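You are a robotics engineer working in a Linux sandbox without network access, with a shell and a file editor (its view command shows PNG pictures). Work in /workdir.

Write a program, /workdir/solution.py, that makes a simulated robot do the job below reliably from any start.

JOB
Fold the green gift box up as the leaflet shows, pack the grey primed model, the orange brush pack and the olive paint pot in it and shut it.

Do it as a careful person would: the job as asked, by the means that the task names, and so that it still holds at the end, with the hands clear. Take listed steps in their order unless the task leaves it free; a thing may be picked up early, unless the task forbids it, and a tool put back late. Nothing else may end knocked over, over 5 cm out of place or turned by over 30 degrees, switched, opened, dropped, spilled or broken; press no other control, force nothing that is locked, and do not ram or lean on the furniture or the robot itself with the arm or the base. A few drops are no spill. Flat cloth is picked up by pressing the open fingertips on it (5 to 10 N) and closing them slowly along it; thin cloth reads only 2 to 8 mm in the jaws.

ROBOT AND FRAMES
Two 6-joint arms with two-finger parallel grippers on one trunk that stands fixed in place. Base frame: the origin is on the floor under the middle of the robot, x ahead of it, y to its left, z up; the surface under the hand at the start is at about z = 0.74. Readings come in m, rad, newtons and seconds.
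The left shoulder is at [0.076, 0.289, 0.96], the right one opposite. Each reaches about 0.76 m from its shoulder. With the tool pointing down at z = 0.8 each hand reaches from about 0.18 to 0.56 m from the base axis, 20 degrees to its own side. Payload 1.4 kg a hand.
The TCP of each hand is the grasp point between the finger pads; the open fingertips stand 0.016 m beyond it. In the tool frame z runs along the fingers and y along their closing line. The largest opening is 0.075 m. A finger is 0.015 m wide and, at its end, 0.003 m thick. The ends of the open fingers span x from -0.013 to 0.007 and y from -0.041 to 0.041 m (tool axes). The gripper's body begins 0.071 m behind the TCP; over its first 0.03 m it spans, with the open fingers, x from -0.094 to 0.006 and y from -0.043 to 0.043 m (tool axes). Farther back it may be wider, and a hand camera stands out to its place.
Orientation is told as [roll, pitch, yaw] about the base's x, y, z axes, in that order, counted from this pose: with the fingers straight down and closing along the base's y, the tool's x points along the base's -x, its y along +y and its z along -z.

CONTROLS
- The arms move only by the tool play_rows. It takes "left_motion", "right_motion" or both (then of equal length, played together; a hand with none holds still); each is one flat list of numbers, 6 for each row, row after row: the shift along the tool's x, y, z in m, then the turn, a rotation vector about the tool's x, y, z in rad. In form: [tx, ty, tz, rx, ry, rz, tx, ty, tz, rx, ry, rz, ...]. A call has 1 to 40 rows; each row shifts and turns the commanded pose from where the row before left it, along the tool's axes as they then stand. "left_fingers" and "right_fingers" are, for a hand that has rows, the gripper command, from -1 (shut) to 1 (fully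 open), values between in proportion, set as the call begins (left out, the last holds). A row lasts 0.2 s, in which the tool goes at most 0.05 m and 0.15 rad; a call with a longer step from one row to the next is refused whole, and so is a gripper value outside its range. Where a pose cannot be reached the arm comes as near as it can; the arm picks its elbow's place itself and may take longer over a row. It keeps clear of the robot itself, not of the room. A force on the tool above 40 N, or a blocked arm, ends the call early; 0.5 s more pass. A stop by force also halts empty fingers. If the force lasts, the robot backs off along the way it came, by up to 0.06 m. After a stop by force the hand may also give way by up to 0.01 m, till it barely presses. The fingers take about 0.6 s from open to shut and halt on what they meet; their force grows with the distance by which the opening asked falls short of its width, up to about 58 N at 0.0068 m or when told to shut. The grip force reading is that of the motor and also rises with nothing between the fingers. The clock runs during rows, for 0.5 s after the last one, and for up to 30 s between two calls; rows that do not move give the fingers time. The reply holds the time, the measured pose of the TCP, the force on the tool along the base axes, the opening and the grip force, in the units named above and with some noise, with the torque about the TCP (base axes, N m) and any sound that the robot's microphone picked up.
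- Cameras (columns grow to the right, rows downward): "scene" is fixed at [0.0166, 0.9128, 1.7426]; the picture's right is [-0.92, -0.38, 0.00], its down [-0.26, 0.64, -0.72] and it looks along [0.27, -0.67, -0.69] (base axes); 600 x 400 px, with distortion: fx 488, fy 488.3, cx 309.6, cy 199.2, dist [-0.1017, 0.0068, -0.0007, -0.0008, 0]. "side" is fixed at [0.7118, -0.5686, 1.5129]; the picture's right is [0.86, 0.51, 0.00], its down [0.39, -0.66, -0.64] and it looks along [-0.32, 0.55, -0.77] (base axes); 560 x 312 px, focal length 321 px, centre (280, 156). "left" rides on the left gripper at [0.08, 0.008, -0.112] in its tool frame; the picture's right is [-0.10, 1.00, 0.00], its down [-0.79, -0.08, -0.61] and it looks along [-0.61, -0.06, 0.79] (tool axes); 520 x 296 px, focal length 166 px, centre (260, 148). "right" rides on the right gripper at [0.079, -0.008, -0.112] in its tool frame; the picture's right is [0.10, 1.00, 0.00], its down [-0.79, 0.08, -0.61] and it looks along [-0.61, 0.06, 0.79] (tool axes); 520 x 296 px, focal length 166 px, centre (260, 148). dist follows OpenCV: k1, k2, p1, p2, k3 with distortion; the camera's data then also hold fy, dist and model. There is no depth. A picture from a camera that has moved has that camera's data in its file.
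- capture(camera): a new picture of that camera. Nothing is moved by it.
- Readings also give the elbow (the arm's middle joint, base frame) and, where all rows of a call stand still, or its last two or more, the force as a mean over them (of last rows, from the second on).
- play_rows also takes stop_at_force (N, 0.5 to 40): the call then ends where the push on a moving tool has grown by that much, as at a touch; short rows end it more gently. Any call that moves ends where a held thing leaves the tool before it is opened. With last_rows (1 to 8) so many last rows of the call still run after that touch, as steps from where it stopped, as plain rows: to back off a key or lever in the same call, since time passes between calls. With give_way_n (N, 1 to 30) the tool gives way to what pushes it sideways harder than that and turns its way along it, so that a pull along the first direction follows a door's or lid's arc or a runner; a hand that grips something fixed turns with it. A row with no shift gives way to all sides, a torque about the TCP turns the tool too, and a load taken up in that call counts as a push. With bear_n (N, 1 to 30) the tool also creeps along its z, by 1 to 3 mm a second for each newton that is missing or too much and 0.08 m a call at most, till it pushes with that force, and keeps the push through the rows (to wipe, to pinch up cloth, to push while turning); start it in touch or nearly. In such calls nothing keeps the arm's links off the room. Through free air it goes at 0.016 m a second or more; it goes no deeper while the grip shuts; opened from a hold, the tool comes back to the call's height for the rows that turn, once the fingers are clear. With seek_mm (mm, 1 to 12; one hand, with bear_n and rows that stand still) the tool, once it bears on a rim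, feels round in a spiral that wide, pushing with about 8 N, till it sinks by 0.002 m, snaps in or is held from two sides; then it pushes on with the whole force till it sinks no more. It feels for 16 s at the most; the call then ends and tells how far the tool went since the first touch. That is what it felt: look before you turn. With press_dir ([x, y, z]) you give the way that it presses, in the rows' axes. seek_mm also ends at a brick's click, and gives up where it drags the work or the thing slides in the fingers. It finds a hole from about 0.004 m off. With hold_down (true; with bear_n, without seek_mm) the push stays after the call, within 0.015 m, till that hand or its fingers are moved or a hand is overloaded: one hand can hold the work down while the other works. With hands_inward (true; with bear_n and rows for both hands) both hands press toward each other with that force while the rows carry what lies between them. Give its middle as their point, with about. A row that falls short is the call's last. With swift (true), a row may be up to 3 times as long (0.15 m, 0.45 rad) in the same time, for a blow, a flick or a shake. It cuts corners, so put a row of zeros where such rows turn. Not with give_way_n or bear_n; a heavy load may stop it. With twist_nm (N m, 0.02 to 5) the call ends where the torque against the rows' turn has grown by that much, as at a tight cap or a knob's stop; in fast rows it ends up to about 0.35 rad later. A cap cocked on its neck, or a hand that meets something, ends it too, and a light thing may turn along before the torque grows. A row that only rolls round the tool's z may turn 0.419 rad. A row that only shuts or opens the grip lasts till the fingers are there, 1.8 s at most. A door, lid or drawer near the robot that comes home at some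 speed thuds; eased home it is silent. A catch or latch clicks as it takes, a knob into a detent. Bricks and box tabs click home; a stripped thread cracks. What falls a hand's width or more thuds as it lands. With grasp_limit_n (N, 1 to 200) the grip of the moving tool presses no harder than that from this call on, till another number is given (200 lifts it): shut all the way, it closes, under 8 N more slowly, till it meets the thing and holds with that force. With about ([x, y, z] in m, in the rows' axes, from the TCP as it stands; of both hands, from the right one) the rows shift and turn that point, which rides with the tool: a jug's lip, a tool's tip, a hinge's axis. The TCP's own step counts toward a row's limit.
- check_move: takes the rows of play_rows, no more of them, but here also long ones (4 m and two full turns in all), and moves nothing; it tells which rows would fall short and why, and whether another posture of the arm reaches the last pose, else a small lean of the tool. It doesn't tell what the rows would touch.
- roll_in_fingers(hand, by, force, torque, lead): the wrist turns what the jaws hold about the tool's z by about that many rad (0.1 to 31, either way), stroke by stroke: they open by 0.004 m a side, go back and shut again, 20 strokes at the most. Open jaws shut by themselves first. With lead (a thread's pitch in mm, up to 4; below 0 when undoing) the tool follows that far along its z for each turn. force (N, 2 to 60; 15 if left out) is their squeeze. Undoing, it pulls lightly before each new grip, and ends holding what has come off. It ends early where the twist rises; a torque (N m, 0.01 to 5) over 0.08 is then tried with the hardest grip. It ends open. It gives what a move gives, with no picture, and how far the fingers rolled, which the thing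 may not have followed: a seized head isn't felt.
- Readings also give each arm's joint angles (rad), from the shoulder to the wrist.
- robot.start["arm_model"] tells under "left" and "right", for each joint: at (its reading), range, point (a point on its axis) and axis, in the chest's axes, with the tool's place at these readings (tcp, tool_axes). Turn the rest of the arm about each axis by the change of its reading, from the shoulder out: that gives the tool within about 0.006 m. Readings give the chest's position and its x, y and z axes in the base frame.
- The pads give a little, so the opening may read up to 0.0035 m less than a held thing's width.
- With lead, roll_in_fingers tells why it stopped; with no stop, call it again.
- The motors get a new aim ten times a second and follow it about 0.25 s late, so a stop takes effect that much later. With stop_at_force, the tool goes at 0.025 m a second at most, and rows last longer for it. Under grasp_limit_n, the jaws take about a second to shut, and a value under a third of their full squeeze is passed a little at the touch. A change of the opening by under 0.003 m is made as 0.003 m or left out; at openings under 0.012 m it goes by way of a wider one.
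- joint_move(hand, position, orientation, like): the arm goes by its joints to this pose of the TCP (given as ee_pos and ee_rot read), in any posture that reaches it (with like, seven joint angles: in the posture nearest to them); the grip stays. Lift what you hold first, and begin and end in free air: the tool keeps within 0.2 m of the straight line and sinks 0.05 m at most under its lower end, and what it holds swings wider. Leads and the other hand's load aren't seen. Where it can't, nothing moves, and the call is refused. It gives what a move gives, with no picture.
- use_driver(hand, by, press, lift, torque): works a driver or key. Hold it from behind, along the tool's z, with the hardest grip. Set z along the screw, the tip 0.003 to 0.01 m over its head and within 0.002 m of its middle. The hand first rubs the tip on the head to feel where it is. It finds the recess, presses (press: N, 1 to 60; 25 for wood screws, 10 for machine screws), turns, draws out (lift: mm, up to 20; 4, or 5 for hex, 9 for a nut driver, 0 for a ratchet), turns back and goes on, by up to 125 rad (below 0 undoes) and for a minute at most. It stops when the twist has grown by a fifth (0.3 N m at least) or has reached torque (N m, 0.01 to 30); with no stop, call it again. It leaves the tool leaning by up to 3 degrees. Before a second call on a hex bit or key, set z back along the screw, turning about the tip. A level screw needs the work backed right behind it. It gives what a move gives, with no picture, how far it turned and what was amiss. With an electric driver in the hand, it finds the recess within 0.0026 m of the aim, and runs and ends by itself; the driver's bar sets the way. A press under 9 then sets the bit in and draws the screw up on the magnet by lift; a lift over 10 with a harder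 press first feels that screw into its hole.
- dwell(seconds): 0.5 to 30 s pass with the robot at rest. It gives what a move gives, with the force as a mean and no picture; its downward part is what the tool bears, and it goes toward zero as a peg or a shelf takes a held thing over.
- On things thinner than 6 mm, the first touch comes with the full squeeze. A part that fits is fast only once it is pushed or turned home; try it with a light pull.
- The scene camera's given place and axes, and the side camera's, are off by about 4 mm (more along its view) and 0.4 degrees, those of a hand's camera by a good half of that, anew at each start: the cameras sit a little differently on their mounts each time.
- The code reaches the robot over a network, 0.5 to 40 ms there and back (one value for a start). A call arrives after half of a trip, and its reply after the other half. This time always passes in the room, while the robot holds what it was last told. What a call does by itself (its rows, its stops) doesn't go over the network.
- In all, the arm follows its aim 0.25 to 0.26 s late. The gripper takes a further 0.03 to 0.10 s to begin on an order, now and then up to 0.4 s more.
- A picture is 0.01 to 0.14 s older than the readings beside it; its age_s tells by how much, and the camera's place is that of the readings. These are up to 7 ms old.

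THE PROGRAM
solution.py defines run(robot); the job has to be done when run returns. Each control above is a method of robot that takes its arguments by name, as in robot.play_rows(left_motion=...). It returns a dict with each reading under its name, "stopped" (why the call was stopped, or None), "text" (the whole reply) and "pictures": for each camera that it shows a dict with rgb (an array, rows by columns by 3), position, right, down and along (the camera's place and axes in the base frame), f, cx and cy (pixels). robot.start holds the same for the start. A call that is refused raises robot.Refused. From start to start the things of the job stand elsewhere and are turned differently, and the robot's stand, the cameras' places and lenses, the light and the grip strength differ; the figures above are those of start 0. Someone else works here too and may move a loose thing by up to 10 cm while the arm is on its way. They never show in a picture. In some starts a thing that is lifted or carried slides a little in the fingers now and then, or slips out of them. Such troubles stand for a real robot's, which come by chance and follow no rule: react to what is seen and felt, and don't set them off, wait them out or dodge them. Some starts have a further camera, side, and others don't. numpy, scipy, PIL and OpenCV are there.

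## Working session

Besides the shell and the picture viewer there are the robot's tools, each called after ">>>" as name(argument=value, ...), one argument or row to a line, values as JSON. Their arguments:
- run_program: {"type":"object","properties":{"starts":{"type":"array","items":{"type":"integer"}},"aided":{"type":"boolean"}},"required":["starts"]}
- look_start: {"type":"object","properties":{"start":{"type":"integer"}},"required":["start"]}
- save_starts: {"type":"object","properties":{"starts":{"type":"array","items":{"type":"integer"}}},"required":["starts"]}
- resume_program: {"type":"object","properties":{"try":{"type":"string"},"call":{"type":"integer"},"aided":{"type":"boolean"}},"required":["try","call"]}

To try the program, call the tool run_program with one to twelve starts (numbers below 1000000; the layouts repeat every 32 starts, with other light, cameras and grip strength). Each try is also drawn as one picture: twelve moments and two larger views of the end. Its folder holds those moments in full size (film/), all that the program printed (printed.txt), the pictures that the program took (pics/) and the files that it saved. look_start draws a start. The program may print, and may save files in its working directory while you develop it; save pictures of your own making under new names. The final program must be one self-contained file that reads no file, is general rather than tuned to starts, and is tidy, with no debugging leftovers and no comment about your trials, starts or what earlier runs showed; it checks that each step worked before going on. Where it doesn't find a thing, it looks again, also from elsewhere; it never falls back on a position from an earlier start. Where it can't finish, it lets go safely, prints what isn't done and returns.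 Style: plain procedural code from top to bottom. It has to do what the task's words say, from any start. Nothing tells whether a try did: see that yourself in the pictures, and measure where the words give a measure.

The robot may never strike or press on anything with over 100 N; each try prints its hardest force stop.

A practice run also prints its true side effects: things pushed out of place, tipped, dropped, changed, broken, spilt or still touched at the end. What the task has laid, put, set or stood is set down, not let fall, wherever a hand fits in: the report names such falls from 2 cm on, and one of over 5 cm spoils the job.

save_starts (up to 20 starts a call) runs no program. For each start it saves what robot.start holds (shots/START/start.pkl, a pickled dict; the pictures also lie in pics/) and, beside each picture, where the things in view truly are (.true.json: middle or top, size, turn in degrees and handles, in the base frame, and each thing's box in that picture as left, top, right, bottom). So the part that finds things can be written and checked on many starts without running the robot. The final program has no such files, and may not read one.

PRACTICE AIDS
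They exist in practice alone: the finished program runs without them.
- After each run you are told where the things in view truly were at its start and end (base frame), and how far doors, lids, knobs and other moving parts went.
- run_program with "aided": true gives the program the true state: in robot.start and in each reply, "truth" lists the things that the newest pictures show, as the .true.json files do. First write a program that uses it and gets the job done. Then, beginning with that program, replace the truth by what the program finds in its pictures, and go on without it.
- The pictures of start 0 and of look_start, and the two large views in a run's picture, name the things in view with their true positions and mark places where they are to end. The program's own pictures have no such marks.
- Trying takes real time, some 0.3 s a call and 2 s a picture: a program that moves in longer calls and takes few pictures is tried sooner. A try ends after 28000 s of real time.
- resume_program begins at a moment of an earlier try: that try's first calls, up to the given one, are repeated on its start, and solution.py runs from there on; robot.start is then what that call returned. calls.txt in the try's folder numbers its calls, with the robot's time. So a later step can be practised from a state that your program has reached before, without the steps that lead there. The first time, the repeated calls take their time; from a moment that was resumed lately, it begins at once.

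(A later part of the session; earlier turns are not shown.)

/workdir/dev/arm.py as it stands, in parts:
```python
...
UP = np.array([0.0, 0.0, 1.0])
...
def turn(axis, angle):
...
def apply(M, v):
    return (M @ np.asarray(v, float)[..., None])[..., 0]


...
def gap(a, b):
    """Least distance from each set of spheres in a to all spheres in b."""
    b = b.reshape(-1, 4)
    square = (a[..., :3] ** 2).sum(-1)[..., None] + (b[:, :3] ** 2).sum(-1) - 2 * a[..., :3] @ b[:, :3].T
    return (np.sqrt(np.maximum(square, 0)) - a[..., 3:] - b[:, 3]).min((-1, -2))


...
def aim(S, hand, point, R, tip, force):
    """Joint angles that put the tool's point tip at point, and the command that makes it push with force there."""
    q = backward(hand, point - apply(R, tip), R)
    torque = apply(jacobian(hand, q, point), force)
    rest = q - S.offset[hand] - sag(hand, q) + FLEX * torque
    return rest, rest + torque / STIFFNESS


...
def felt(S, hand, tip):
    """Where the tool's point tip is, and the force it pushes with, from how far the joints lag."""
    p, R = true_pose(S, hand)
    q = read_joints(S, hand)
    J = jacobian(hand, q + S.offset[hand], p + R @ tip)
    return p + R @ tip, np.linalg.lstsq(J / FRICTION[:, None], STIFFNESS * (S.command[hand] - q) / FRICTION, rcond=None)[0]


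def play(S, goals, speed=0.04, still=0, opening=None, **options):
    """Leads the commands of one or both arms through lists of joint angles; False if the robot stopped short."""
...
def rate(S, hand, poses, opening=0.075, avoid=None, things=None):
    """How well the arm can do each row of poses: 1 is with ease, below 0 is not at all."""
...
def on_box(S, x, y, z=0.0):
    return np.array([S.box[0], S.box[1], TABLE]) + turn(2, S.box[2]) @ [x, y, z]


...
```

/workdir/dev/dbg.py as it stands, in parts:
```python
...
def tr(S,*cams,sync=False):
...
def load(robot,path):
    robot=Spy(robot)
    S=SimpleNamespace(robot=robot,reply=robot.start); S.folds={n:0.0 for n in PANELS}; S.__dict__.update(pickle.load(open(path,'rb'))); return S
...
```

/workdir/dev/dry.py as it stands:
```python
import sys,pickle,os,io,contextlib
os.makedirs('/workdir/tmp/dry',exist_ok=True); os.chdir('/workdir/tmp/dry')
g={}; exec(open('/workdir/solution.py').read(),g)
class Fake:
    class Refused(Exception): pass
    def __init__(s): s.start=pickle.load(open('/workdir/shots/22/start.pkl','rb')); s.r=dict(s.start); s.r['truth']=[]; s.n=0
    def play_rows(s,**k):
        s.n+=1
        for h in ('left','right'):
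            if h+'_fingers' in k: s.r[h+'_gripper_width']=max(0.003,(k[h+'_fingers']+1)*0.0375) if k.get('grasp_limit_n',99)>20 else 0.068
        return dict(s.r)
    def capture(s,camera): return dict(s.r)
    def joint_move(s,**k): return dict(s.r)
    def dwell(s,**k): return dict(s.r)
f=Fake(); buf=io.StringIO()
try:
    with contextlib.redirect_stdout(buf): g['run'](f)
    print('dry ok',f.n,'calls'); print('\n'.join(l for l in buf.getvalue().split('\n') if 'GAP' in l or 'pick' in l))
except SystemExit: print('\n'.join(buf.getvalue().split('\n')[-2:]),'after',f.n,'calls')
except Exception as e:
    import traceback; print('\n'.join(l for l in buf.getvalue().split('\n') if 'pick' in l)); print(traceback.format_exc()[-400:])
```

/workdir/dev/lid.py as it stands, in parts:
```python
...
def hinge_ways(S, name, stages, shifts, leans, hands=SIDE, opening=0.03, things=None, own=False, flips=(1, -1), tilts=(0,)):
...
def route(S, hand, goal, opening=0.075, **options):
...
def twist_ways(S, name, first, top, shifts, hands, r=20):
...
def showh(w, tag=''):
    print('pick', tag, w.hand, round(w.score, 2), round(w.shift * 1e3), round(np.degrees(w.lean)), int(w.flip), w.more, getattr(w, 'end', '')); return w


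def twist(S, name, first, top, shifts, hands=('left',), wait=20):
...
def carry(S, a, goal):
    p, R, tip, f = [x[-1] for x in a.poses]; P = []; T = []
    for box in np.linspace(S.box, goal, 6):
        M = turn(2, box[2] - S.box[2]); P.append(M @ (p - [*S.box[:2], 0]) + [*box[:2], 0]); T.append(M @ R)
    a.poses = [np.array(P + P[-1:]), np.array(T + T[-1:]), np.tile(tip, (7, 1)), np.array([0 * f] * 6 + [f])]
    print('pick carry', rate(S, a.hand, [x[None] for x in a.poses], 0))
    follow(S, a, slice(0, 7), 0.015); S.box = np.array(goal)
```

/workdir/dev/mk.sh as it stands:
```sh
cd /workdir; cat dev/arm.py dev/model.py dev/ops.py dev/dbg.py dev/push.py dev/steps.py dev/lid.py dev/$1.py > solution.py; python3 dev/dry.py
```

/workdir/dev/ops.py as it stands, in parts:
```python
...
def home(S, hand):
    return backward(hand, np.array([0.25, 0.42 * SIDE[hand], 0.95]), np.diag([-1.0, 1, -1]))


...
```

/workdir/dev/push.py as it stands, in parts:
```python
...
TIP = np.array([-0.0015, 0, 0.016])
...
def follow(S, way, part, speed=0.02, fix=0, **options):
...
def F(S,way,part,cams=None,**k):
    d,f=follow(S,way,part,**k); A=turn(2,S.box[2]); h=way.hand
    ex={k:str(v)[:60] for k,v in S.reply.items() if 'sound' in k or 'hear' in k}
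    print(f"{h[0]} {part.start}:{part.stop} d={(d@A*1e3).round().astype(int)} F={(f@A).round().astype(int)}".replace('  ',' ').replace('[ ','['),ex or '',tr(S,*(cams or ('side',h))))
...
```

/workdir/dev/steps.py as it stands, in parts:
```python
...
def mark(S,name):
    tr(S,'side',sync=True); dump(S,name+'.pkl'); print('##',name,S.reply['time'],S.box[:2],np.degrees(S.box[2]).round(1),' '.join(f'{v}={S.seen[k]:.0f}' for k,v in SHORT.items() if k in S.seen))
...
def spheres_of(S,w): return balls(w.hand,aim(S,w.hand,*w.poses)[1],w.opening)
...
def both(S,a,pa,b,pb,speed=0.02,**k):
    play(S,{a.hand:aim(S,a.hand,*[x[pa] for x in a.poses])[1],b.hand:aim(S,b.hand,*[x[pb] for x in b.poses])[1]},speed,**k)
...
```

>>> resume_program(
  try="081_start22",
  call=460,
  aided=true,
)

```text
start 22: the program ran to its end; ended at 986 s after 75 calls; force stops 0; side effects: gift front is still touched; gift inner is still touched; picture: runs/082_start22/film.png
truly, at the start (base frame, m): green gift box middle [0.38, 0.076, 0.741], turned 2.0 degrees; grey primed model middle [0.477, -0.145, 0.757], turned -62.0 degrees; green gift box inside top [0.38, 0.078, 0.743], turned 2.0 degrees; orange brush pack middle [0.321, -0.212, 0.75], turned 0.0 degrees; olive paint pot middle [0.309, -0.15, 0.756], turned -64.0 degrees; green gift box left side middle [0.264, 0.073, 0.741], turned to 0.0 degrees (shut 90.0, open 0.0); green gift box left back ear middle [0.261, 0.173, 0.741], turned to 0.0 degrees (shut 90.0, open 0.0); green gift box back wall middle [0.377, 0.177, 0.741], turned to -0.0 degrees (shut 90.0, open 0.0); green gift box inner wall middle [0.384, -0.081, 0.741], turned to -0.0 degrees (shut 90.0, open 0.0); green gift box wall top middle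 [0.383, -0.053, 0.741], turned to -0.0 degrees (shut 90.0, open 0.0); green gift box left front ear middle [0.267, -0.03, 0.741], turned to -0.0 degrees (shut 90.0, open 0.0); green gift box front wall middle [0.383, -0.025, 0.741], turned to -0.0 degrees (shut 90.0, open 0.0); green gift box left lid wing middle [0.268, 0.273, 0.741], turned to 0.0 degrees (shut 90.0, open 0.0); green gift box lid middle [0.374, 0.273, 0.741], turned to 0.0 degrees (shut 90.0, open 0.0); green gift box right side middle [0.496, 0.079, 0.741], turned to 0.0 degrees (shut 90.0, open 0.0); green gift box right back ear middle [0.493, 0.18, 0.741], turned to 0.0 degrees (shut 90.0, open 0.0)
truly, at the end (base frame, m): green gift box middle [0.439, 0.011, 0.741], turned 25.0 degrees; grey primed model middle [0.477, -0.145, 0.757], turned -62.0 degrees; green gift box inside top [0.439, 0.013, 0.743], turned 25.0 degrees; orange brush pack middle [0.321, -0.212, 0.75], turned 0.0 degrees; olive paint pot middle [0.305, -0.142, 0.756], turned -61.0 degrees; green gift box wall top middle [0.471, -0.055, 0.791], turned to 81.4 degrees (shut 90.0, open 0.0); green gift box inner wall middle [0.469, -0.052, 0.767], turned to 99.1 degrees (shut 90.0, open 0.0); green gift box front wall middle [0.472, -0.058, 0.766], turned to 89.6 degrees (shut 90.0, open 0.0); green gift box left side middle [0.357, -0.027, 0.766], turned to 91.1 degrees (shut 90.0, open 0.0); green gift box right side middle [0.522, 0.05, 0.766], turned to 89.9 degrees (shut 90.0, open 0.0); green gift box left back ear middle [0.351, 0.052, 0.765], turned to 88.3 degrees (shut 90.0, open 0.0); green gift box right back ear middle [0.466, 0.106, 0.766], turned to 88.1 degrees (shut 90.0, open 0.0); green gift box back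 wall middle [0.398, 0.101, 0.752], turned to 25.1 degrees (shut 90.0, open 0.0); green gift box lid flap middle [0.334, 0.238, 0.843], turned to 64.5 degrees (shut 90.0, open 0.0); green gift box lid middle [0.361, 0.18, 0.793], turned to 0.1 degrees (shut 90.0, open 0.0); green gift box left lid wing middle [0.284, 0.138, 0.811], turned to 89.1 degrees (shut 90.0, open 0.0)
truly, parts that move: green gift box left side turns from 90 (shut) to 0 (open) degrees: 0 at the start, 0 to 91.1 on the way, 91.1 at the end; green gift box left back ear turns from 90 (shut) to 0 (open) degrees: 0 at the start, 0 to 88.5 on the way, 88.3 at the end; green gift box back wall turns from 90 (shut) to 0 (open) degrees: -0 at the start, -0 to 41.8 on the way, 25.1 at the end; green gift box inner wall turns from 90 (shut) to 0 (open) degrees: -0 at the start, -0 to 99.1 on the way, 99.1 at the end; green gift box wall top turns from 90 (shut) to 0 (open) degrees: -0 at the start, -0 to 81.7 on the way, 81.4 at the end; green gift box left front ear turns from 90 (shut) to 0 (open) degrees: -0 at the start, -0 to -0 on the way, -0 at the end; green gift box front wall turns from 90 (shut) to 0 (open) degrees: -0 at the start, -0 to 90.4 on the way, 89.6 at the end; green gift box left lid wing turns from 90 (shut) to 0 (open) degrees: 0 at the start, 0 to 149 on the way, 89.1 at the end
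pick carry [1.]
 BW=34 RW=89 box=[-1  3  1  0]
pick left wing left 0.68 -22 15 -1 0 30
l 2:3 d=[-1 0 0] F=[0 0 0]   LW=44
0.0022
l 3:5 d=[1 0 0] F=[-1 0 0]   BW=30 LID=-2 LW=104 box=[ 2 -1 -1  0]
l 7:8 d=[3 1 -2] F=[-1 -1 2]   BW=32 LID=0 LW=52

pick left wing left 0.7 20 30 -1 0 15
l 2:3 d=[-4 3 0] F=[0 0 0]   BW=28 LID=-2 LW=94
0.0019
l 3:5 d=[-2 0 -3] F=[2 0 2]   BW=12 LW=149 box=[-2 -1  2  0]
l 7:8 d=[-3 1 -3] F=[0 0 2]   BW=24 LID=-0 LW=89 box=[0 0 1 0]

## a 939.2 [0.441 0.002] 22.2 LS=91 RS=90 LF=90 RF=90 LB=88 RB=88 FW=90 WT=82 IW=99 BW=24 LID=-0 LW=89 RW=89 FL=-2
pick flap left 1.0 -30 -30 1 0 15
l 2:3 d=[2 -1 1] F=[-1 1 1]   LID=2 FL=32
0.0019
l 3:5 d=[2 -2 -1] F=[0 0 1]   BW=14 FL=126
l 7:8 d=[-3 1 -2] F=[0 0 1]   BW=22 LID=-0 FL=65

pick  left 1.0 0 0 1 0 
l 1:2 d=[0 0 -3] F=[-1 1 1]  
l 2:3 d=[-3 -1 -4] F=[-1 1 0]   BW=30
l 3:4 d=[-1 -2 -1] F=[0 -1 -1]   BW=32
l 4:5 d=[-1 -1 0] F=[0 -2 -1]  
l 5:6 d=[-2 -1 1] F=[1 -1 0]   BW=27
0.0
l 6:7 d=[-2 0 1] F=[1 -1 0]   BW=36
l 7:8 d=[-2 -2 -1] F=[-1 4 1]   BW=25
## b 986.5 [ 0.441 -0.001] 22.2 LS=91 RS=90 LF=90 RF=90 LB=88 RB=88 FW=90 WT=82 IW=99 BW=25 LID=-0 LW=89 RW=89 FL=65
```

```bash
cd /workdir; tail -2 runs/082_start22/calls.txt; cat > tmp/t5.py <<'EOF'
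exec(''.join(open(f'/workdir/dev/{n}.py').read() for n in 'arm model ops dbg push steps lid'.split()))
S=SimpleNamespace(**pickle.load(open('/workdir/runs/082_start22/b.pkl','rb')))
p,R,tip,f=[x[-1] for x in S.a.poses]; B=np.array([0.44,0,np.radians(21)]); S.folds['back wall']=30
for x in (0.40,0.44):
 for y in (0.0,0.06):
  for yaw in (-15,-5,5,20):
    S.box=np.array([x,y,np.radians(yaw)]); M=turn(2,S.box[2]-B[2]); po=[a[None,None] for a in (M@(p-[*B[:2],0])+[x,y,0],M@R,tip,f)]
    S.command['right']=aim(S,'right',*po)[0][0,0]; sc=[rate(S,'right',po,0)[0]]
    for now,a,b in ((60,95,140),(60,95,146),(60,95,152)):
        S.folds['flap']=now; ws=twist_ways(S,'flap',a,b,(0,30,-30),['left']); sc+=[ws[0].score,ws[0].end] if ws else [-1,0]
    print(x,y,yaw,np.round(sc,2))
EOF
python3 tmp/t5.py
```

```text
534 986.5 s play_rows
535 986.5 s capture
0.4 0.0 -15 [ 1.    1.   15.    1.   15.    0.73 15.  ]
0.4 0.0 -5 [ 1.    1.   15.    0.99 30.    0.73 15.  ]
0.4 0.0 5 [ 1.    1.   15.    0.87 15.   -0.52 15.  ]
0.4 0.0 20 [ 1.    0.84 15.    0.45 15.   -1.    0.  ]
0.4 0.06 -15 [ 1.    1.   15.    1.   15.    0.64 15.  ]
0.4 0.06 -5 [ 1.    1.   15.    1.   15.    0.69 15.  ]
0.4 0.06 5 [ 1.    0.86 15.    0.99 15.    0.34 15.  ]
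0.4 0.06 20 [ 1.    0.73 15.    0.79 15.   -1.    0.  ]
0.44 0.0 -15 [ 1.    1.   15.    1.   15.    0.86 15.  ]
0.44 0.0 -5 [ 1.    1.   15.    1.   15.    0.88 15.  ]
0.44 0.0 5 [ 1.    1.   15.    0.99 15.   -0.19 15.  ]
0.44 0.0 20 [ 1.    1.   15.    0.73 15.   -2.46 15.  ]
0.44 0.06 -15 [ 1.    0.99 15.    1.   30.    0.71 15.  ]
0.44 0.06 -5 [ 1.    1.   15.    1.   15.    0.73 15.  ]
0.44 0.06 5 [ 0.92  0.92 15.    0.99 30.    0.85 15.  ]
0.44 0.06 20 [-0.8   0.97 15.    0.99 15.   -0.6  15.  ]
```

```bash
cd /workdir; cat > dev/e38.py <<'EOF'
def run(robot):
    S=load(robot,'/workdir/runs/082_start22/b.pkl'); a=S.a
    twist(S,'flap',95,146,(0,-30,30)); route(S,'left',home(S,'left')); print(tr(S,'side',sync=True))
    carry(S,a,np.array([0.43,0.03,np.radians(5)]))
    p,R,tip,f=[x[-1] for x in a.poses]
    play(S,{'right':[aim(S,'right',p,R,tip,0*f)[1]]},still=1); play(S,{'right':[aim(S,'right',p,R,tip,0*f)[1]]},opening=0.03,still=2); play(S,{'right':[aim(S,'right',p+0.06*UP,R,tip,0*f)[1]]})
    route(S,'right',home(S,'right')); mark(S,'a')
    shut(S)
EOF
cat >> dev/lid.py <<'EOF'


def shut(S):
    c = ('side', 'left'); b0 = S.folds['back wall']
    st = [({}, s) for s in ((-5, 0, 90, -30), (-11.5, 0, 66, -30), (-11.5, 0, 55, -30, 0, 0, 0, -3), (-11.5, 0, 55, -30, 0, -2, 0, -20), (-11.5, 0, 55, -30, 0, 0, 0, -3), (-11.5, 0, 57, -30), (25, 0, 75, -30), (40, 0, 120, -30))]
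    h = showh(hinge_ways(S, 'front wall', st, (20, 0, 40), (0, -10, 10), ['right'], 0.0, flips=(0,))[0])
    def on(b, l, tau, f, s=122, off=0): return ({'back wall': b, 'lid': l}, (s, 0, -3 - off, -tau - b - l, 0, 0, 0, f))
    st = [on(b0, 0, 58, 0, 175, 22), on(b0, 0, 58, 0, 125, 12), on(50, 0, 58, 0.5), on(70, 0, 55, 1), on(90, 0, 52, 1.5), on(90, 20, 48, 2), on(90, 40, 42, 2, 110), on(90, 55, 40, 2.3, 100), on(90, 63, 38, 2.5, 95),
          on(90, 69, 36, 5, 95), on(90, 76, 35, 6, 95), on(90, 82, 30, 5, 95), on(90, 90, 20, 14, 100), on(90, 90, 20, 0, 100), on(90, 90, 20, 0, 100, 60)]
    w = showh(hinge_ways(S, 'lid', st, (-30, 0, 30), range(-30, 31, 15), ['left'], 0.0, own=True)[0])
    print('pick gap', gap(spheres_of(S, w), spheres_of(S, h)[3]).round(3))
    route(S, 'right', aim(S, 'right', *h.poses)[1][0], 0.0); F(S, h, slice(1, 2), still=2, fix=1, cams=('right',)); F(S, h, slice(2, 3), speed=0.004, cams=('right',)); F(S, h, slice(3, 4), still=2, cams=('side', 'right'))
    route(S, 'left', aim(S, 'left', *w.poses)[1][0], 0.0)
    for k in (slice(1, 3), slice(3, 5), slice(5, 7), slice(7, 8), slice(8, 9), slice(9, 10), slice(10, 11)): F(S, w, k, speed=0.012, still=1, cams=('side', 'right'))
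    mark(S, 'b')
    F(S, h, slice(4, 8), speed=0.015); route(S, 'right', home(S, 'right'), 0.0)
    F(S, w, slice(11, 12), speed=0.012, still=1); F(S, w, slice(12, 13), speed=0.012, still=2); S.robot.dwell(seconds=25); F(S, w, slice(13, 15), speed=0.012)
    route(S, 'left', home(S, 'left'), 0.0); mark(S, 'c'); S.robot.dwell(seconds=20); mark(S, 'd')
EOF
sh dev/mk.sh e38
```

```text
dry ok 32 calls
pick flap left 0.5 -30 -45 1 0 15
pick carry [1.]
pick  right 0.87 0 -10 0 0 
pick  left 1.0 0 0 1 0 
pick gap [0.316 0.27  0.213 0.166 0.113 0.072 0.036 0.03  0.035 0.04  0.042 0.035 0.025 0.01  0.009]
```

>>> resume_program(
  try="082_start22",
  call=535,
  aided=true,
)

```text
start 22: the program ran to its end; ended at 1123 s after 72 calls; force stops 0; side effects: none; picture: runs/083_start22/film.png
truly, at the start (base frame, m): green gift box middle [0.38, 0.076, 0.741], turned 2.0 degrees; grey primed model middle [0.477, -0.145, 0.757], turned -62.0 degrees; green gift box inside top [0.38, 0.078, 0.743], turned 2.0 degrees; orange brush pack middle [0.321, -0.212, 0.75], turned 0.0 degrees; olive paint pot middle [0.309, -0.15, 0.756], turned -64.0 degrees; green gift box left side middle [0.264, 0.073, 0.741], turned to 0.0 degrees (shut 90.0, open 0.0); green gift box left back ear middle [0.261, 0.173, 0.741], turned to 0.0 degrees (shut 90.0, open 0.0); green gift box back wall middle [0.377, 0.177, 0.741], turned to -0.0 degrees (shut 90.0, open 0.0); green gift box inner wall middle [0.384, -0.081, 0.741], turned to -0.0 degrees (shut 90.0, open 0.0); green gift box wall top middle [0.383, -0.053, 0.741], turned to -0.0 degrees (shut 90.0, open 0.0); green gift box left front ear middle [0.267, -0.03, 0.741], turned to -0.0 degrees (shut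 90.0, open 0.0); green gift box front wall middle [0.383, -0.025, 0.741], turned to -0.0 degrees (shut 90.0, open 0.0); green gift box left lid wing middle [0.268, 0.273, 0.741], turned to 0.0 degrees (shut 90.0, open 0.0); green gift box lid middle [0.374, 0.273, 0.741], turned to 0.0 degrees (shut 90.0, open 0.0); green gift box right side middle [0.496, 0.079, 0.741], turned to 0.0 degrees (shut 90.0, open 0.0); green gift box right back ear middle [0.493, 0.18, 0.741], turned to 0.0 degrees (shut 90.0, open 0.0)
truly, at the end (base frame, m): green gift box middle [0.433, 0.003, 0.742], turned 6.0 degrees; grey primed model middle [0.477, -0.145, 0.757], turned -62.0 degrees; green gift box inside top [0.433, 0.005, 0.743], turned 6.0 degrees; orange brush pack middle [0.321, -0.212, 0.75], turned 0.0 degrees; olive paint pot middle [0.305, -0.142, 0.756], turned -61.0 degrees; blue box lid middle [0.436, -0.545, 0.757], turned -90.0 degrees; green gift box left lid wing middle [0.338, 0.062, 0.847], turned to 89.1 degrees (shut 90.0, open 0.0); green gift box lid middle [0.423, 0.091, 0.849], turned to 53.2 degrees (shut 90.0, open 0.0); green gift box lid flap middle [0.427, 0.059, 0.932], turned to 30.4 degrees (shut 90.0, open 0.0); green gift box left back ear middle [0.361, 0.069, 0.766], turned to 88.5 degrees (shut 90.0, open 0.0); green gift box back wall middle [0.423, 0.094, 0.761], turned to 51.7 degrees (shut 90.0, open 0.0); green gift box wall top middle [0.441, -0.07, 0.791], turned to 83.3 degrees (shut 90.0, open 0.0); green gift box front wall middle [0.442, -0.073, 0.766], turned to 89.5 degrees (shut 90.0, open 0.0); green gift box inner wall middle [0.441, -0.066, 0.767], turned to 95.8 degrees (shut 90.0, open 0.0); green gift box right lid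 wing middle [0.512, 0.082, 0.847], turned to 89.2 degrees (shut 90.0, open 0.0)
truly, parts that move: green gift box left side turns from 90 (shut) to 0 (open) degrees: 0 at the start, 0 to 91.1 on the way, 90.2 at the end; green gift box left back ear turns from 90 (shut) to 0 (open) degrees: 0 at the start, 0 to 90 on the way, 88.5 at the end; green gift box back wall turns from 90 (shut) to 0 (open) degrees: -0 at the start, -0 to 90.5 on the way, 51.7 at the end; green gift box inner wall turns from 90 (shut) to 0 (open) degrees: -0 at the start, -0 to 99.1 on the way, 95.8 at the end; green gift box wall top turns from 90 (shut) to 0 (open) degrees: -0 at the start, -0 to 83.3 on the way, 83.3 at the end; green gift box left front ear turns from 90 (shut) to 0 (open) degrees: -0 at the start, -0 to 89.6 on the way, 89.6 at the end; green gift box front wall turns from 90 (shut) to 0 (open) degrees: -0 at the start, -0 to 90.5 on the way, 89.5 at the end; green gift box left lid wing turns from 90 (shut) to 0 (open) degrees: 0 at the start, 0 to 149 on the way, 89.1 at the end
pick flap left 0.5 -30 -45 1 0 15
l 2:3 d=[0 1 2] F=[1 0 -1]   FL=96
0.0019
l 3:5 d=[1 -5 0] F=[0 1 1]   BW=14 FL=145
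l 7:8 d=[0 2 -1] F=[0 0 1]   LB=85 BW=24 FL=87

pick carry [1.]
## a 1034.0 [0.43  0.026] 4.2 LS=91 RS=90 LF=90 RF=90 LB=85 RB=88 FW=90 WT=82 IW=99 BW=24 LID=-0 LW=89 RW=89 FL=87
pick  right 0.9 0 -10 0 0 
pick  left 1.0 0 0 1 0 
pick gap [0.321 0.275 0.213 0.166 0.113 0.072 0.036 0.031 0.036 0.04  0.043 0.036 0.026 0.011 0.01 ]
r 1:2 d=[0 -2 0] F=[0 1 0]  
r 2:3 d=[-1 -4 -3] F=[0 1 -2]  
r 3:4 d=[-2 -2 -3] F=[0  2 -19]  
l 1:3 d=[-2 1 -1] F=[0 0 1]   BW=48 LID=2
l 3:5 d=[-2 -4 -1] F=[-1 1 1]   BW=85 LID=8
l 5:7 d=[-1 -3 2] F=[0 -1 -1]   LB=90 BW=90 LID=38
l 7:8 d=[-1 -5 2] F=[0 0 -1]   LID=54
l 8:9 d=[-2 -2 1] F=[0 0 -2]   LID=61
l 9:10 d=[-3 2 7] F=[0 -3 -7]   IW=97
l 10:11 d=[-3 5 18] F=[1 -6 -12]   LID=63
## b 1060.5 [0.43  0.026] 4.2 LS=91 RS=90 LF=90 RF=90 LB=90 RB=88 FW=90 WT=82 IW=97 BW=90 LID=63 LW=89 RW=89 FL=87
r 4:8 d=[-2 -3 -6] F=[0 0 2]   LID=76 FL=70
l 11:12 d=[-2 6 -5] F=[0 -1 -4]   LID=83 FL=55
l 12:13 d=[-1 11 2] F=[0 -2 -16]   LID=88 FL=9
l 13:15 d=[-2 2 -3] F=[0 0 1]   WT=83 IW=96 BW=80 LID=60 FL=30 box=[  4 -34   0   0]
pick route room -0.003
## c 1102.7 [ 0.435 -0.009] 3.2 LS=91 RS=90 LF=90 RF=90 LB=90 RB=88 FW=90 WT=83 IW=96 BW=52 LID=53 LW=89 RW=89 FL=30
## d 1102.7 [ 0.435 -0.009] 3.2 LS=91 RS=90 LF=90 RF=90 LB=90 RB=88 FW=90 WT=83 IW=96 BW=52 LID=53 LW=89 RW=89 FL=30
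```

```bash
cd /workdir; ls runs/083_start22/pics/ | grep png | tail -24 | tr '\n' ' '; cat > tmp/crop.py <<'EOF'
import cv2,numpy as np,sys
out,cols,scale,box=sys.argv[1],int(sys.argv[2]),float(sys.argv[3]),[int(v) for v in sys.argv[4].split(',')]
ims=[]
for f in sys.argv[5:]:
    im=cv2.imread(f)
    if 'side' in f or 'scene' in f: im=im[box[1]:box[3],box[0]:box[2]]
    im=cv2.resize(im,(int((box[2]-box[0])*scale),int((box[3]-box[1])*scale)),interpolation=cv2.INTER_CUBIC); cv2.putText(im,f.split('/')[-1],(2,12),0,0.45,(0,255,255)); ims.append(im)
while len(ims)%cols: ims.append(0*ims[0])
cv2.imwrite(out,np.vstack([np.hstack(ims[i:i+cols]) for i in range(0,len(ims),cols)]))
EOF
python3 tmp/crop.py tmp/m.png 2 3 170,90,400,220 $(ls runs/083_start22/pics/*.png | tail -18 | head -4)
```

```text
635_right.png 637_side.png 638_right.png 640_side.png 641_right.png 643_side.png 644_right.png 646_side.png 647_right.png 649_side.png 650_right.png 652_side.png 653_right.png 654_side.png 656_side.png 657_right.png 660_side.png 661_left.png 663_side.png 664_left.png 668_side.png 669_left.png 671_side.png 673_side.png 
```

View /workdir/tmp/m.png

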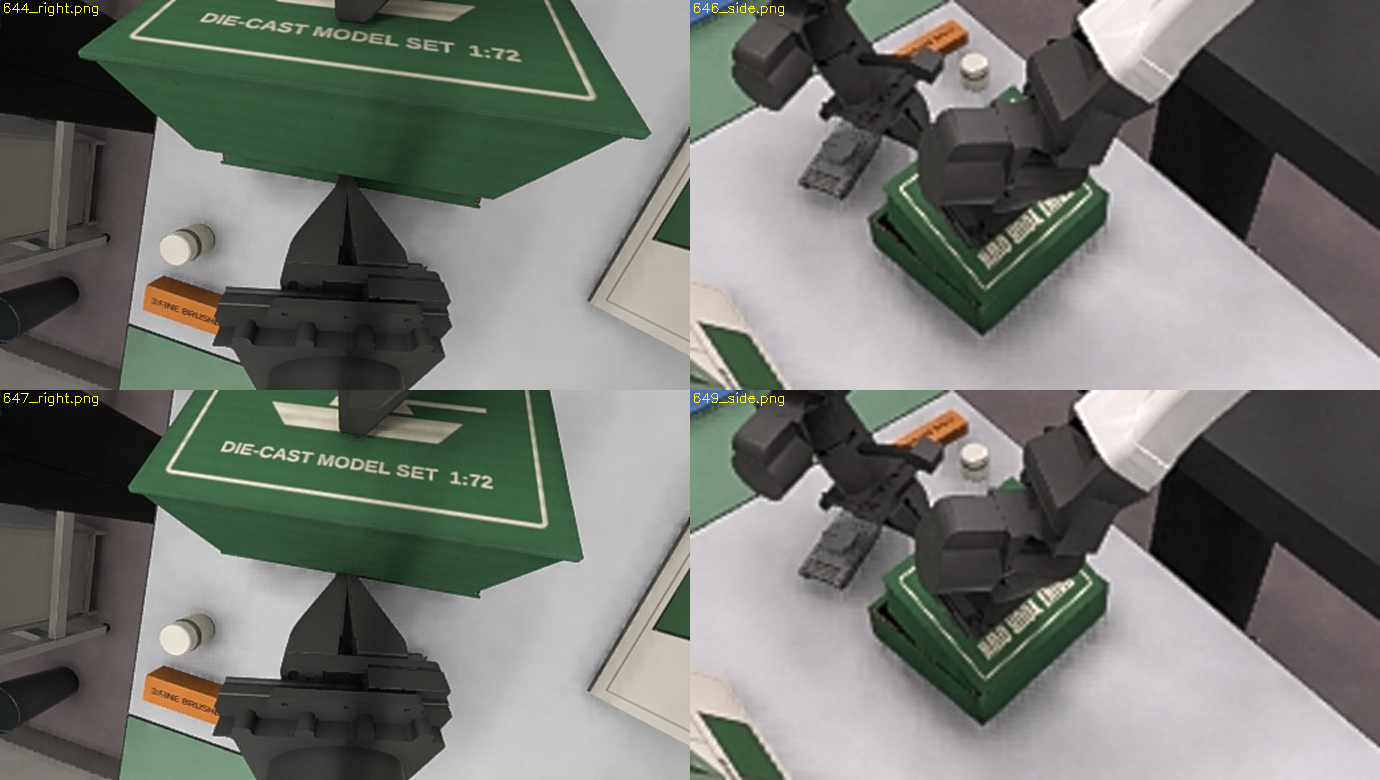

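```bash
cd /workdir; grep " 1034.0 s" runs/083_start22/calls.txt; python3 - <<'EOF'
s=open('dev/lid.py').read()
s=s[:s.index('def shut(S):')]+'''def shut(S):
    c = ('side', 'left'); b0 = S.folds['back wall']
    st = [({}, s) for s in ((-5, 0, 90, -30), (-13, 0, 66, -30), (-13, 0, 55, -30, 0, 0, 0, -3), (-13, 0, 55, -30, 0, -2, 0, -20), (-13, 0, 55, -30, 0, 0, 0, -3), (-11, 0, 60, -30), (22, 0, 68, -30),
                            (5, 0, 65, -30), (-12, 0, 64, -30, 0, -3), (25, 0, 70, -30), (40, 0, 120, -30))]
    h = showh(hinge_ways(S, 'front wall', st, (20, 0, 40), (0, -10, 10), ['right'], 0.0, flips=(0,))[0])
    def on(b, l, tau, f, s=122, off=0): return ({'back wall': b, 'lid': l}, (s, 0, -3 - off, -tau - b - l, 0, 0, 0, f))
    st = [on(b0, 0, 58, 0, 175, 22), on(b0, 0, 58, 0, 125, 12), on(50, 0, 58, 0.5), on(70, 0, 55, 1), on(90, 0, 52, 1.5), on(90, 20, 48, 2), on(90, 40, 42, 2, 110), on(90, 54, 40, 2.3, 100),
          on(90, 68, 36, 2.5, 95), on(90, 77, 35, 4, 95), on(90, 82, 30, 5, 95), on(90, 90, 20, 14, 100), on(90, 90, 20, 0, 100), on(90, 90, 20, 0, 100, 60)]
    w = showh(hinge_ways(S, 'lid', st, (-30, 0, 30), range(-30, 31, 15), ['left'], 0.0, own=True)[0])
    print('pick gap', gap(spheres_of(S, w), spheres_of(S, h)[8]).round(3))
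    route(S, 'right', aim(S, 'right', *h.poses)[1][0], 0.0); follow(S, h, slice(1, 2), still=2, fix=1); follow(S, h, slice(2, 3), speed=0.004); F(S, h, slice(3, 4), still=2, cams=('right',))
    route(S, 'left', aim(S, 'left', *w.poses)[1][0], 0.0); c = ('side', 'right')
    F(S, w, slice(1, 8), speed=0.012, still=1, cams=c); F(S, h, slice(4, 7), speed=0.015, cams=c); F(S, w, slice(8, 9), speed=0.006, still=1, cams=c); mark(S, 'b')
    F(S, h, slice(7, 9), speed=0.005, still=2, cams=c); F(S, w, slice(9, 10), speed=0.006, still=1, cams=c)
    F(S, h, slice(9, 11), speed=0.015, cams=c); route(S, 'right', home(S, 'right'), 0.0)
    F(S, w, slice(10, 11), speed=0.012, still=1); F(S, w, slice(11, 12), speed=0.012, still=2); S.robot.dwell(seconds=25); F(S, w, slice(12, 14), speed=0.012)
    route(S, 'left', home(S, 'left'), 0.0); mark(S, 'c'); S.robot.dwell(seconds=30); mark(S, 'd')
'''
open('dev/lid.py','w').write(s)
EOF
cat > dev/e38.py <<'EOF'
def run(robot):
    S=load(robot,'/workdir/runs/083_start22/a.pkl')
    shut(S)
EOF
sh dev/mk.sh e38
```

```text
556 1034.0 s play_rows
557 1034.0 s capture
dry ok 17 calls
pick  right 0.89 0 -10 0 0 
pick  left 1.0 0 0 1 0 
pick gap [0.322 0.273 0.226 0.173 0.117 0.087 0.059 0.039 0.027 0.031 0.034 0.032 0.015 0.007]
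```

>>> resume_program(
  try="083_start22",
  call=557,
  aided=true,
)

```text
start 22: the program ran to its end; ended at 1135 s after 41 calls; force stops 0; side effects: none; picture: runs/084_start22/film.png
truly, at the start (base frame, m): green gift box middle [0.38, 0.076, 0.741], turned 2.0 degrees; grey primed model middle [0.477, -0.145, 0.757], turned -62.0 degrees; green gift box inside top [0.38, 0.078, 0.743], turned 2.0 degrees; orange brush pack middle [0.321, -0.212, 0.75], turned 0.0 degrees; olive paint pot middle [0.309, -0.15, 0.756], turned -64.0 degrees; green gift box left side middle [0.264, 0.073, 0.741], turned to 0.0 degrees (shut 90.0, open 0.0); green gift box left back ear middle [0.261, 0.173, 0.741], turned to 0.0 degrees (shut 90.0, open 0.0); green gift box back wall middle [0.377, 0.177, 0.741], turned to -0.0 degrees (shut 90.0, open 0.0); green gift box inner wall middle [0.384, -0.081, 0.741], turned to -0.0 degrees (shut 90.0, open 0.0); green gift box wall top middle [0.383, -0.053, 0.741], turned to -0.0 degrees (shut 90.0, open 0.0); green gift box left front ear middle [0.267, -0.03, 0.741], turned to -0.0 degrees (shut 90.0, open 0.0); green gift box front wall middle [0.383, -0.025, 0.741], turned to -0.0 degrees (shut 90.0, open 0.0); green gift box left lid wing middle [0.268, 0.273, 0.741], turned to 0.0 degrees (shut 90.0, open 0.0); green gift box lid middle [0.374, 0.273, 0.741], turned to 0.0 degrees (shut 90.0, open 0.0); green gift box right side middle [0.496, 0.079, 0.741], turned to 0.0 degrees (shut 90.0, open 0.0); green gift box right back ear middle [0.493, 0.18, 0.741], turned to 0.0 degrees (shut 90.0, open 0.0)
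truly, at the end (base frame, m): green gift box middle [0.427, 0.043, 0.741], turned 7.0 degrees; grey primed model middle [0.477, -0.145, 0.757], turned -62.0 degrees; green gift box inside top [0.427, 0.045, 0.743], turned 7.0 degrees; orange brush pack middle [0.321, -0.212, 0.75], turned 0.0 degrees; olive paint pot middle [0.305, -0.142, 0.756], turned -61.0 degrees; blue box lid middle [0.436, -0.545, 0.757], turned -90.0 degrees; green gift box left lid wing middle [0.333, 0.098, 0.845], turned to 89.1 degrees (shut 90.0, open 0.0); green gift box lid middle [0.418, 0.127, 0.848], turned to 56.5 degrees (shut 90.0, open 0.0); green gift box left back ear middle [0.355, 0.11, 0.766], turned to 88.5 degrees (shut 90.0, open 0.0); green gift box lid flap middle [0.422, 0.085, 0.91], turned to 87.2 degrees (shut 90.0, open 0.0); green gift box back wall middle [0.417, 0.134, 0.761], turned to 52.1 degrees (shut 90.0, open 0.0); green gift box right lid wing middle [0.506, 0.118, 0.845], turned to 89.2 degrees (shut 90.0, open 0.0); green gift box right back ear middle [0.482, 0.124, 0.766], turned to 88.3 degrees (shut 90.0, open 0.0); green gift box left side middle [0.336, 0.033, 0.766], turned to 90.2 degrees (shut 90.0, open 0.0)
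truly, parts that move: green gift box left side turns from 90 (shut) to 0 (open) degrees: 0 at the start, 0 to 91.1 on the way, 90.2 at the end; green gift box left back ear turns from 90 (shut) to 0 (open) degrees: 0 at the start, 0 to 90 on the way, 88.5 at the end; green gift box back wall turns from 90 (shut) to 0 (open) degrees: -0 at the start, -0 to 90.5 on the way, 52.1 at the end; green gift box inner wall turns from 90 (shut) to 0 (open) degrees: -0 at the start, -0 to 99.1 on the way, 84.5 at the end; green gift box wall top turns from 90 (shut) to 0 (open) degrees: -0 at the start, -0 to 94.7 on the way, 94.7 at the end; green gift box left front ear turns from 90 (shut) to 0 (open) degrees: -0 at the start, -0 to 89.6 on the way, 89.6 at the end; green gift box front wall turns from 90 (shut) to 0 (open) degrees: -0 at the start, -0 to 89.7 on the way, 89.4 at the end; green gift box left lid wing turns from 90 (shut) to 0 (open) degrees: 0 at the start, 0 to 89.1 on the way, 89.1 at the end
pick  right 0.89 0 -10 0 0 
pick  left 1.0 0 0 1 0 
pick gap [0.322 0.273 0.226 0.173 0.117 0.087 0.059 0.039 0.027 0.031 0.034 0.032 0.015 0.007]
r 3:4 d=[-2 1 -6] F=[0  1 -17]   WT=95 IW=84 box=[ 0 -2  0 -1]
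l 1:8 d=[-1 -4 4] F=[0 0 -2]   LB=90 BW=90 LID=51
r 4:7 d=[-2 -1 -4] F=[0 0 1]   RB=90
l 8:9 d=[-2 -2 1] F=[0 0 -2]   LID=66
## b 1059.2 [0.43  0.024] 4.2 LS=91 RS=90 LF=90 RF=90 LB=90 RB=90 FW=90 WT=95 IW=84 BW=90 LID=66 LW=89 RW=89 FL=87
r 7:9 d=[-1 4 4] F=[0 2 0]   FL=119 box=[ 0  2  0 -1]
l 9:10 d=[-3 8 -8] F=[0 -2 -3]   LID=80 FL=96 box=[-2 14  0 -1]
r 9:11 d=[-3 -1 -4] F=[-1 -1 1]  
l 10:11 d=[-3  7 -14] F=[0 0 -1]   LID=89 FL=91
l 11:12 d=[-2 13 -5] F=[0 -1 -14]   LID=92 FL=88
l 12:14 d=[-1 1 -4] F=[0 0 1]   BW=84 LID=68 box=[-2  7  0 -1]
## c 1104.9 [0.429 0.031] 4.2 LS=91 RS=90 LF=90 RF=90 LB=90 RB=90 FW=90 WT=95 IW=84 BW=52 LID=56 LW=89 RW=89 FL=88
## d 1104.9 [0.429 0.031] 4.2 LS=91 RS=90 LF=90 RF=90 LB=90 RB=90 FW=90 WT=95 IW=84 BW=52 LID=56 LW=89 RW=89 FL=88
```

```bash
cd /workdir; python3 - <<'EOF'
s=open('dev/lid.py').read()
s=s[:s.index('def shut(S):')]+'''def shut(S):
    c = ('side', 'left'); b0 = S.folds['back wall']
    st = [({}, s) for s in ((-5, 0, 90, -30), (-13, 0, 66, -30), (-13, 0, 55, -30, 0, 0, 0, -3), (-13, 0, 55, -30, 0, -2, 0, -17), (-13, 0, 55, -30, 0, 0, 0, -3), (-11, 0, 60, -30), (34, 0, 70, -30),
                            (30, 0, 72, -12), (18, 0, 72, -12, 0, -1.5), (4, 0, 64, -12, 0, -4.5), (-8, 0, 60, -12, 0, -7.5), (-6, 0, 54, -12, 0, -7, 0, -2), (-4, 0, 55, -12, 0, -3), (25, 0, 60, -12), (30, 0, 120, -12))]
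    h = showh(hinge_ways(S, 'front wall', st, (0,), (0, -10, 10, -20, 20), ['right'], 0.04, flips=(0,))[0])
    def on(b, l, tau, f, s=122, off=0, finger=0, brace=0):
        a = np.radians(b + l)
        return ({'back wall': b, 'lid': l}, (s, 0, -3 - off, -tau - b - l, finger, -brace * np.cos(a), 0, f + brace * np.sin(a)))
    st = [on(b0, 0, 58, 0, 175, 22), on(b0, 0, 58, 0, 125, 12), on(50, 0, 58, 0.5), on(70, 0, 55, 1), on(90, 0, 52, 1.5), on(90, 20, 48, 2), on(90, 40, 45, 2.3, 100), on(90, 48, 42, 2.6, 80),
          on(90, 48, 42, 2.6, 80, 0, -37), on(90, 57, 40, 3, 68, 0, -37), on(90, 66, 40, 3.2, 58, 0, -37), on(90, 66, 40, 3.2, 56, 0, -37, 1), on(90, 67, 40, 3.2, 56, 0, -37, 3.5), on(90, 68, 40, 3.2, 56, 0, -37, 6.5),
          on(90, 77, 36, 6, 58, 0, -37, 6), on(90, 84, 32, 9, 58, 0, -37, 2), on(90, 90, 26, 16, 64, 0, -37, 0), on(90, 90, 26, 0, 64, 0, -37), on(90, 90, 26, 0, 60, 60, -37)]
    w = showh(hinge_ways(S, 'lid', st, (0,), range(-30, 31, 15), ['left'], 0.07, own=True)[0])
    print('pick gap', gap(spheres_of(S, w), spheres_of(S, h)[3]).round(3), gap(spheres_of(S, w)[13:14], spheres_of(S, h)[10]).round(3))
    print('pick rear tip', (((w.poses[0] + apply(w.poses[1], -2 * (w.poses[2] - TIP)) - on_box(S, 0, 0)) @ turn(2, S.box[2]))[8:, 1:] * 1e3).round().tolist())
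    route(S, 'right', aim(S, 'right', *h.poses)[1][0], 0.04); follow(S, h, slice(1, 2), still=2, fix=1); follow(S, h, slice(2, 3), speed=0.004); F(S, h, slice(3, 4), still=2, cams=('right',))
    route(S, 'left', aim(S, 'left', *w.poses)[1][0], 0.0); c = ('side', 'right')
    F(S, w, slice(1, 8), speed=0.012, still=1, cams=c); F(S, w, slice(8, 9), speed=0.012, opening=0.072, still=1, cams=c)
    F(S, h, slice(4, 8), speed=0.015, cams=c); F(S, w, slice(9, 11), speed=0.006, still=1, cams=c); mark(S, 'b')
    for k in range(5):
        both(S, w, slice(11 + k, 12 + k), h, slice(8 + k, 9 + k), 0.006, still=1)
        print(k, *[np.round(v @ turn(2, S.box[2]) * m)[1:] for x, i in ((w, 11 + k), (h, 8 + k)) for v, m in zip(felt(S, x.hand, x.poses[2][i]) - np.array([x.poses[0][i], [0, 0, 0]]), (1e3, 1))], tr(S, *c))
    F(S, h, slice(13, 15), speed=0.015, cams=c); route(S, 'right', home(S, 'right'), 0.0)
    F(S, w, slice(16, 17), speed=0.012, still=2); S.robot.dwell(seconds=25); F(S, w, slice(17, 19), speed=0.012)
    route(S, 'left', home(S, 'left'), 0.0); mark(S, 'c'); S.robot.dwell(seconds=30); mark(S, 'd')
'''
open('dev/lid.py','w').write(s)
EOF
cat > dev/e38.py <<'EOF'
def run(robot):
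    S=load(robot,'/workdir/runs/082_start22/b.pkl'); a=S.a
    carry(S,a,np.array([0.43,0.03,np.radians(5)]))
    p,R,tip,f=[x[-1] for x in a.poses]
    play(S,{'right':[aim(S,'right',p,R,tip,0*f)[1]]},still=1); play(S,{'right':[aim(S,'right',p,R,tip,0*f)[1]]},opening=0.03,still=2); play(S,{'right':[aim(S,'right',p+0.06*UP,R,tip,0*f)[1]]})
    route(S,'right',home(S,'right')); mark(S,'a')
    shut(S)
EOF
sh dev/mk.sh e38
```

```text
dry ok 25 calls
pick carry [1.]
pick  right 0.95 0 0 0 0 
pick  left 1.0 0 0 1 0 
pick gap [0.301 0.254 0.2   0.155 0.104 0.063 0.027 0.033 0.066 0.075 0.086 0.085 0.077 0.067 0.07  0.086 0.111 0.062 0.058] [0.022]
pick rear tip [[74.0, 57.0], [78.0, 42.0], [82.0, 29.0], [83.0, 28.0], [83.0, 27.0], [82.0, 27.0], [81.0, 23.0], [82.0, 20.0], [79.0, 21.0], [79.0, 21.0], [83.0, 81.0]]
```

```bash
cd /workdir; sed -i 's/on(90, 48, 42, 2.6, 80)/on(90, 48, 42, 2.6, 72)/; s/on(90, 48, 42, 2.6, 80, 0, -37), on(90, 57, 40, 3, 68/on(90, 48, 42, 2.6, 70, 0, -37), on(90, 57, 40, 3, 64/' dev/lid.py; sh dev/mk.sh e38
```

```text
dry ok 25 calls
pick carry [1.]
pick  right 0.95 0 0 0 0 
pick  left 1.0 0 0 1 0 
pick gap [0.301 0.254 0.2   0.155 0.104 0.063 0.027 0.039 0.075 0.079 0.086 0.085 0.077 0.067 0.07  0.086 0.111 0.062 0.058] [0.022]
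pick rear tip [[82.0, 50.0], [81.0, 40.0], [82.0, 29.0], [83.0, 28.0], [83.0, 27.0], [82.0, 27.0], [81.0, 23.0], [82.0, 20.0], [79.0, 21.0], [79.0, 21.0], [83.0, 81.0]]
```

>>> resume_program(
  try="082_start22",
  call=535,
  aided=true,
)

```text
start 22: the program ran to its end; ended at 1102 s after 56 calls; force stops 0; side effects: none; picture: runs/085_start22/film.png
truly, at the start (base frame, m): green gift box middle [0.38, 0.076, 0.741], turned 2.0 degrees; grey primed model middle [0.477, -0.145, 0.757], turned -62.0 degrees; green gift box inside top [0.38, 0.078, 0.743], turned 2.0 degrees; orange brush pack middle [0.321, -0.212, 0.75], turned 0.0 degrees; olive paint pot middle [0.309, -0.15, 0.756], turned -64.0 degrees; green gift box left side middle [0.264, 0.073, 0.741], turned to 0.0 degrees (shut 90.0, open 0.0); green gift box left back ear middle [0.261, 0.173, 0.741], turned to 0.0 degrees (shut 90.0, open 0.0); green gift box back wall middle [0.377, 0.177, 0.741], turned to -0.0 degrees (shut 90.0, open 0.0); green gift box inner wall middle [0.384, -0.081, 0.741], turned to -0.0 degrees (shut 90.0, open 0.0); green gift box wall top middle [0.383, -0.053, 0.741], turned to -0.0 degrees (shut 90.0, open 0.0); green gift box left front ear middle [0.267, -0.03, 0.741], turned to -0.0 degrees (shut 90.0, open 0.0); green gift box front wall middle [0.383, -0.025, 0.741], turned to -0.0 degrees (shut 90.0, open 0.0); green gift box left lid wing middle [0.268, 0.273, 0.741], turned to 0.0 degrees (shut 90.0, open 0.0); green gift box lid middle [0.374, 0.273, 0.741], turned to 0.0 degrees (shut 90.0, open 0.0); green gift box right side middle [0.496, 0.079, 0.741], turned to 0.0 degrees (shut 90.0, open 0.0); green gift box right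 back ear middle [0.493, 0.18, 0.741], turned to 0.0 degrees (shut 90.0, open 0.0)
truly, at the end (base frame, m): green gift box middle [0.43, 0.035, 0.741], turned 7.0 degrees; grey primed model middle [0.477, -0.145, 0.757], turned -62.0 degrees; orange brush pack middle [0.321, -0.212, 0.75], turned 0.0 degrees; olive paint pot middle [0.305, -0.142, 0.756], turned -61.0 degrees; blue box lid middle [0.436, -0.545, 0.757], turned -90.0 degrees; green gift box back wall middle [0.421, 0.113, 0.766], turned to 87.1 degrees (shut 90.0, open 0.0); green gift box left lid wing middle [0.343, 0.028, 0.777], turned to 89.0 degrees (shut 90.0, open 0.0)
truly, parts that move: green gift box left side turns from 90 (shut) to 0 (open) degrees: 0 at the start, 0 to 91.1 on the way, 91.1 at the end; green gift box left back ear turns from 90 (shut) to 0 (open) degrees: 0 at the start, 0 to 90 on the way, 89.6 at the end; green gift box back wall turns from 90 (shut) to 0 (open) degrees: -0 at the start, -0 to 90.5 on the way, 87.1 at the end; green gift box inner wall turns from 90 (shut) to 0 (open) degrees: -0 at the start, -0 to 99.1 on the way, 85.3 at the end; green gift box wall top turns from 90 (shut) to 0 (open) degrees: -0 at the start, -0 to 94 on the way, 93.9 at the end; green gift box left front ear turns from 90 (shut) to 0 (open) degrees: -0 at the start, -0 to -0 on the way, -0 at the end; green gift box front wall turns from 90 (shut) to 0 (open) degrees: -0 at the start, -0 to 90.5 on the way, 89.4 at the end; green gift box left lid wing turns from 90 (shut) to 0 (open) degrees: 0 at the start, 0 to 89.2 on the way, 89 at the end
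pick carry [1.]
## a 995.9 [0.434 0.027] 4.2 LS=91 RS=90 LF=90 RF=90 LB=88 RB=88 FW=90 WT=82 IW=99 BW=25 LID=-0 LW=89 RW=89 FL=65
pick  right 1.0 0 -10 0 0 
pick  left 1.0 0 0 1 0 
pick gap [0.296 0.249 0.195 0.15  0.099 0.057 0.015 0.028 0.067 0.072 0.08  0.078 0.07  0.06  0.063 0.081 0.11  0.054 0.05 ] [0.023]
pick rear tip [[82.0, 50.0], [81.0, 40.0], [82.0, 29.0], [83.0, 28.0], [83.0, 27.0], [82.0, 27.0], [81.0, 23.0], [82.0, 20.0], [79.0, 21.0], [79.0, 21.0], [83.0, 81.0]]
r 3:4 d=[-1 0 -4] F=[0  1 -15]   WT=94 IW=85
l 1:8 d=[-1 -6 5] F=[0 0 -2]   RB=90 BW=90 LID=45
l 8:9 d=[-1 -6 4] F=[0 1 -1]  
r 4:8 d=[-1 0 -2] F=[0 0 1]  
l 9:11 d=[0 -3 4] F=[0 0 -3]   LID=60 box=[ 1 -2  0 -1]
## b 1023.0 [0.435 0.025] 4.2 LS=91 RS=90 LF=90 RF=90 LB=88 RB=90 FW=90 WT=94 IW=85 BW=90 LID=60 LW=89 RW=89 FL=65
0 [-6.  4.] [-1. -2.] [5. 5.] [ 1. -1.] 
1 [-7.  7.] [-3. -3.] [9. 3.] [3. 0.]  LID=58 FL=98
2 [-14.  11.] [-4. -3.] [23. 10.] [3. 0.]  LID=56 FL=140 box=[ 0 -8  0 -1]
3 [-12.  14.] [-5. -7.] [15.  2.] [ 4. -1.]  LID=62 FL=132
4 [-8.  8.] [ -1. -10.] [ 1. -7.] [2. 3.]  BW=88 LID=76 FL=118
r 13:15 d=[-3 -1 -3] F=[0 0 1]   LID=95 FL=85 box=[-2  1  0 -1]
l 16:17 d=[1 6 -4] F=[0 -1 -16]   FL=86
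l 17:19 d=[0 -1 -4] F=[0 1 1]   LID=89 FL=90 box=[-3 -2  0 -1]
## c 1071.7 [0.432 0.023] 4.2 LS=91 RS=90 LF=90 RF=90 LB=88 RB=90 FW=90 WT=94 IW=85 BW=88 LID=89 LW=89 RW=89 FL=90
## d 1071.7 [0.432 0.023] 4.2 LS=91 RS=90 LF=90 RF=90 LB=88 RB=90 FW=90 WT=94 IW=85 BW=88 LID=89 LW=89 RW=89 FL=90
```

```bash
cd /workdir; python3 tmp/crop.py tmp/m.png 3 2.2 190,90,420,220 $(ls runs/085_start22/pics/*side.png | tail -10 | head -9)
```

```text
(no output)
```

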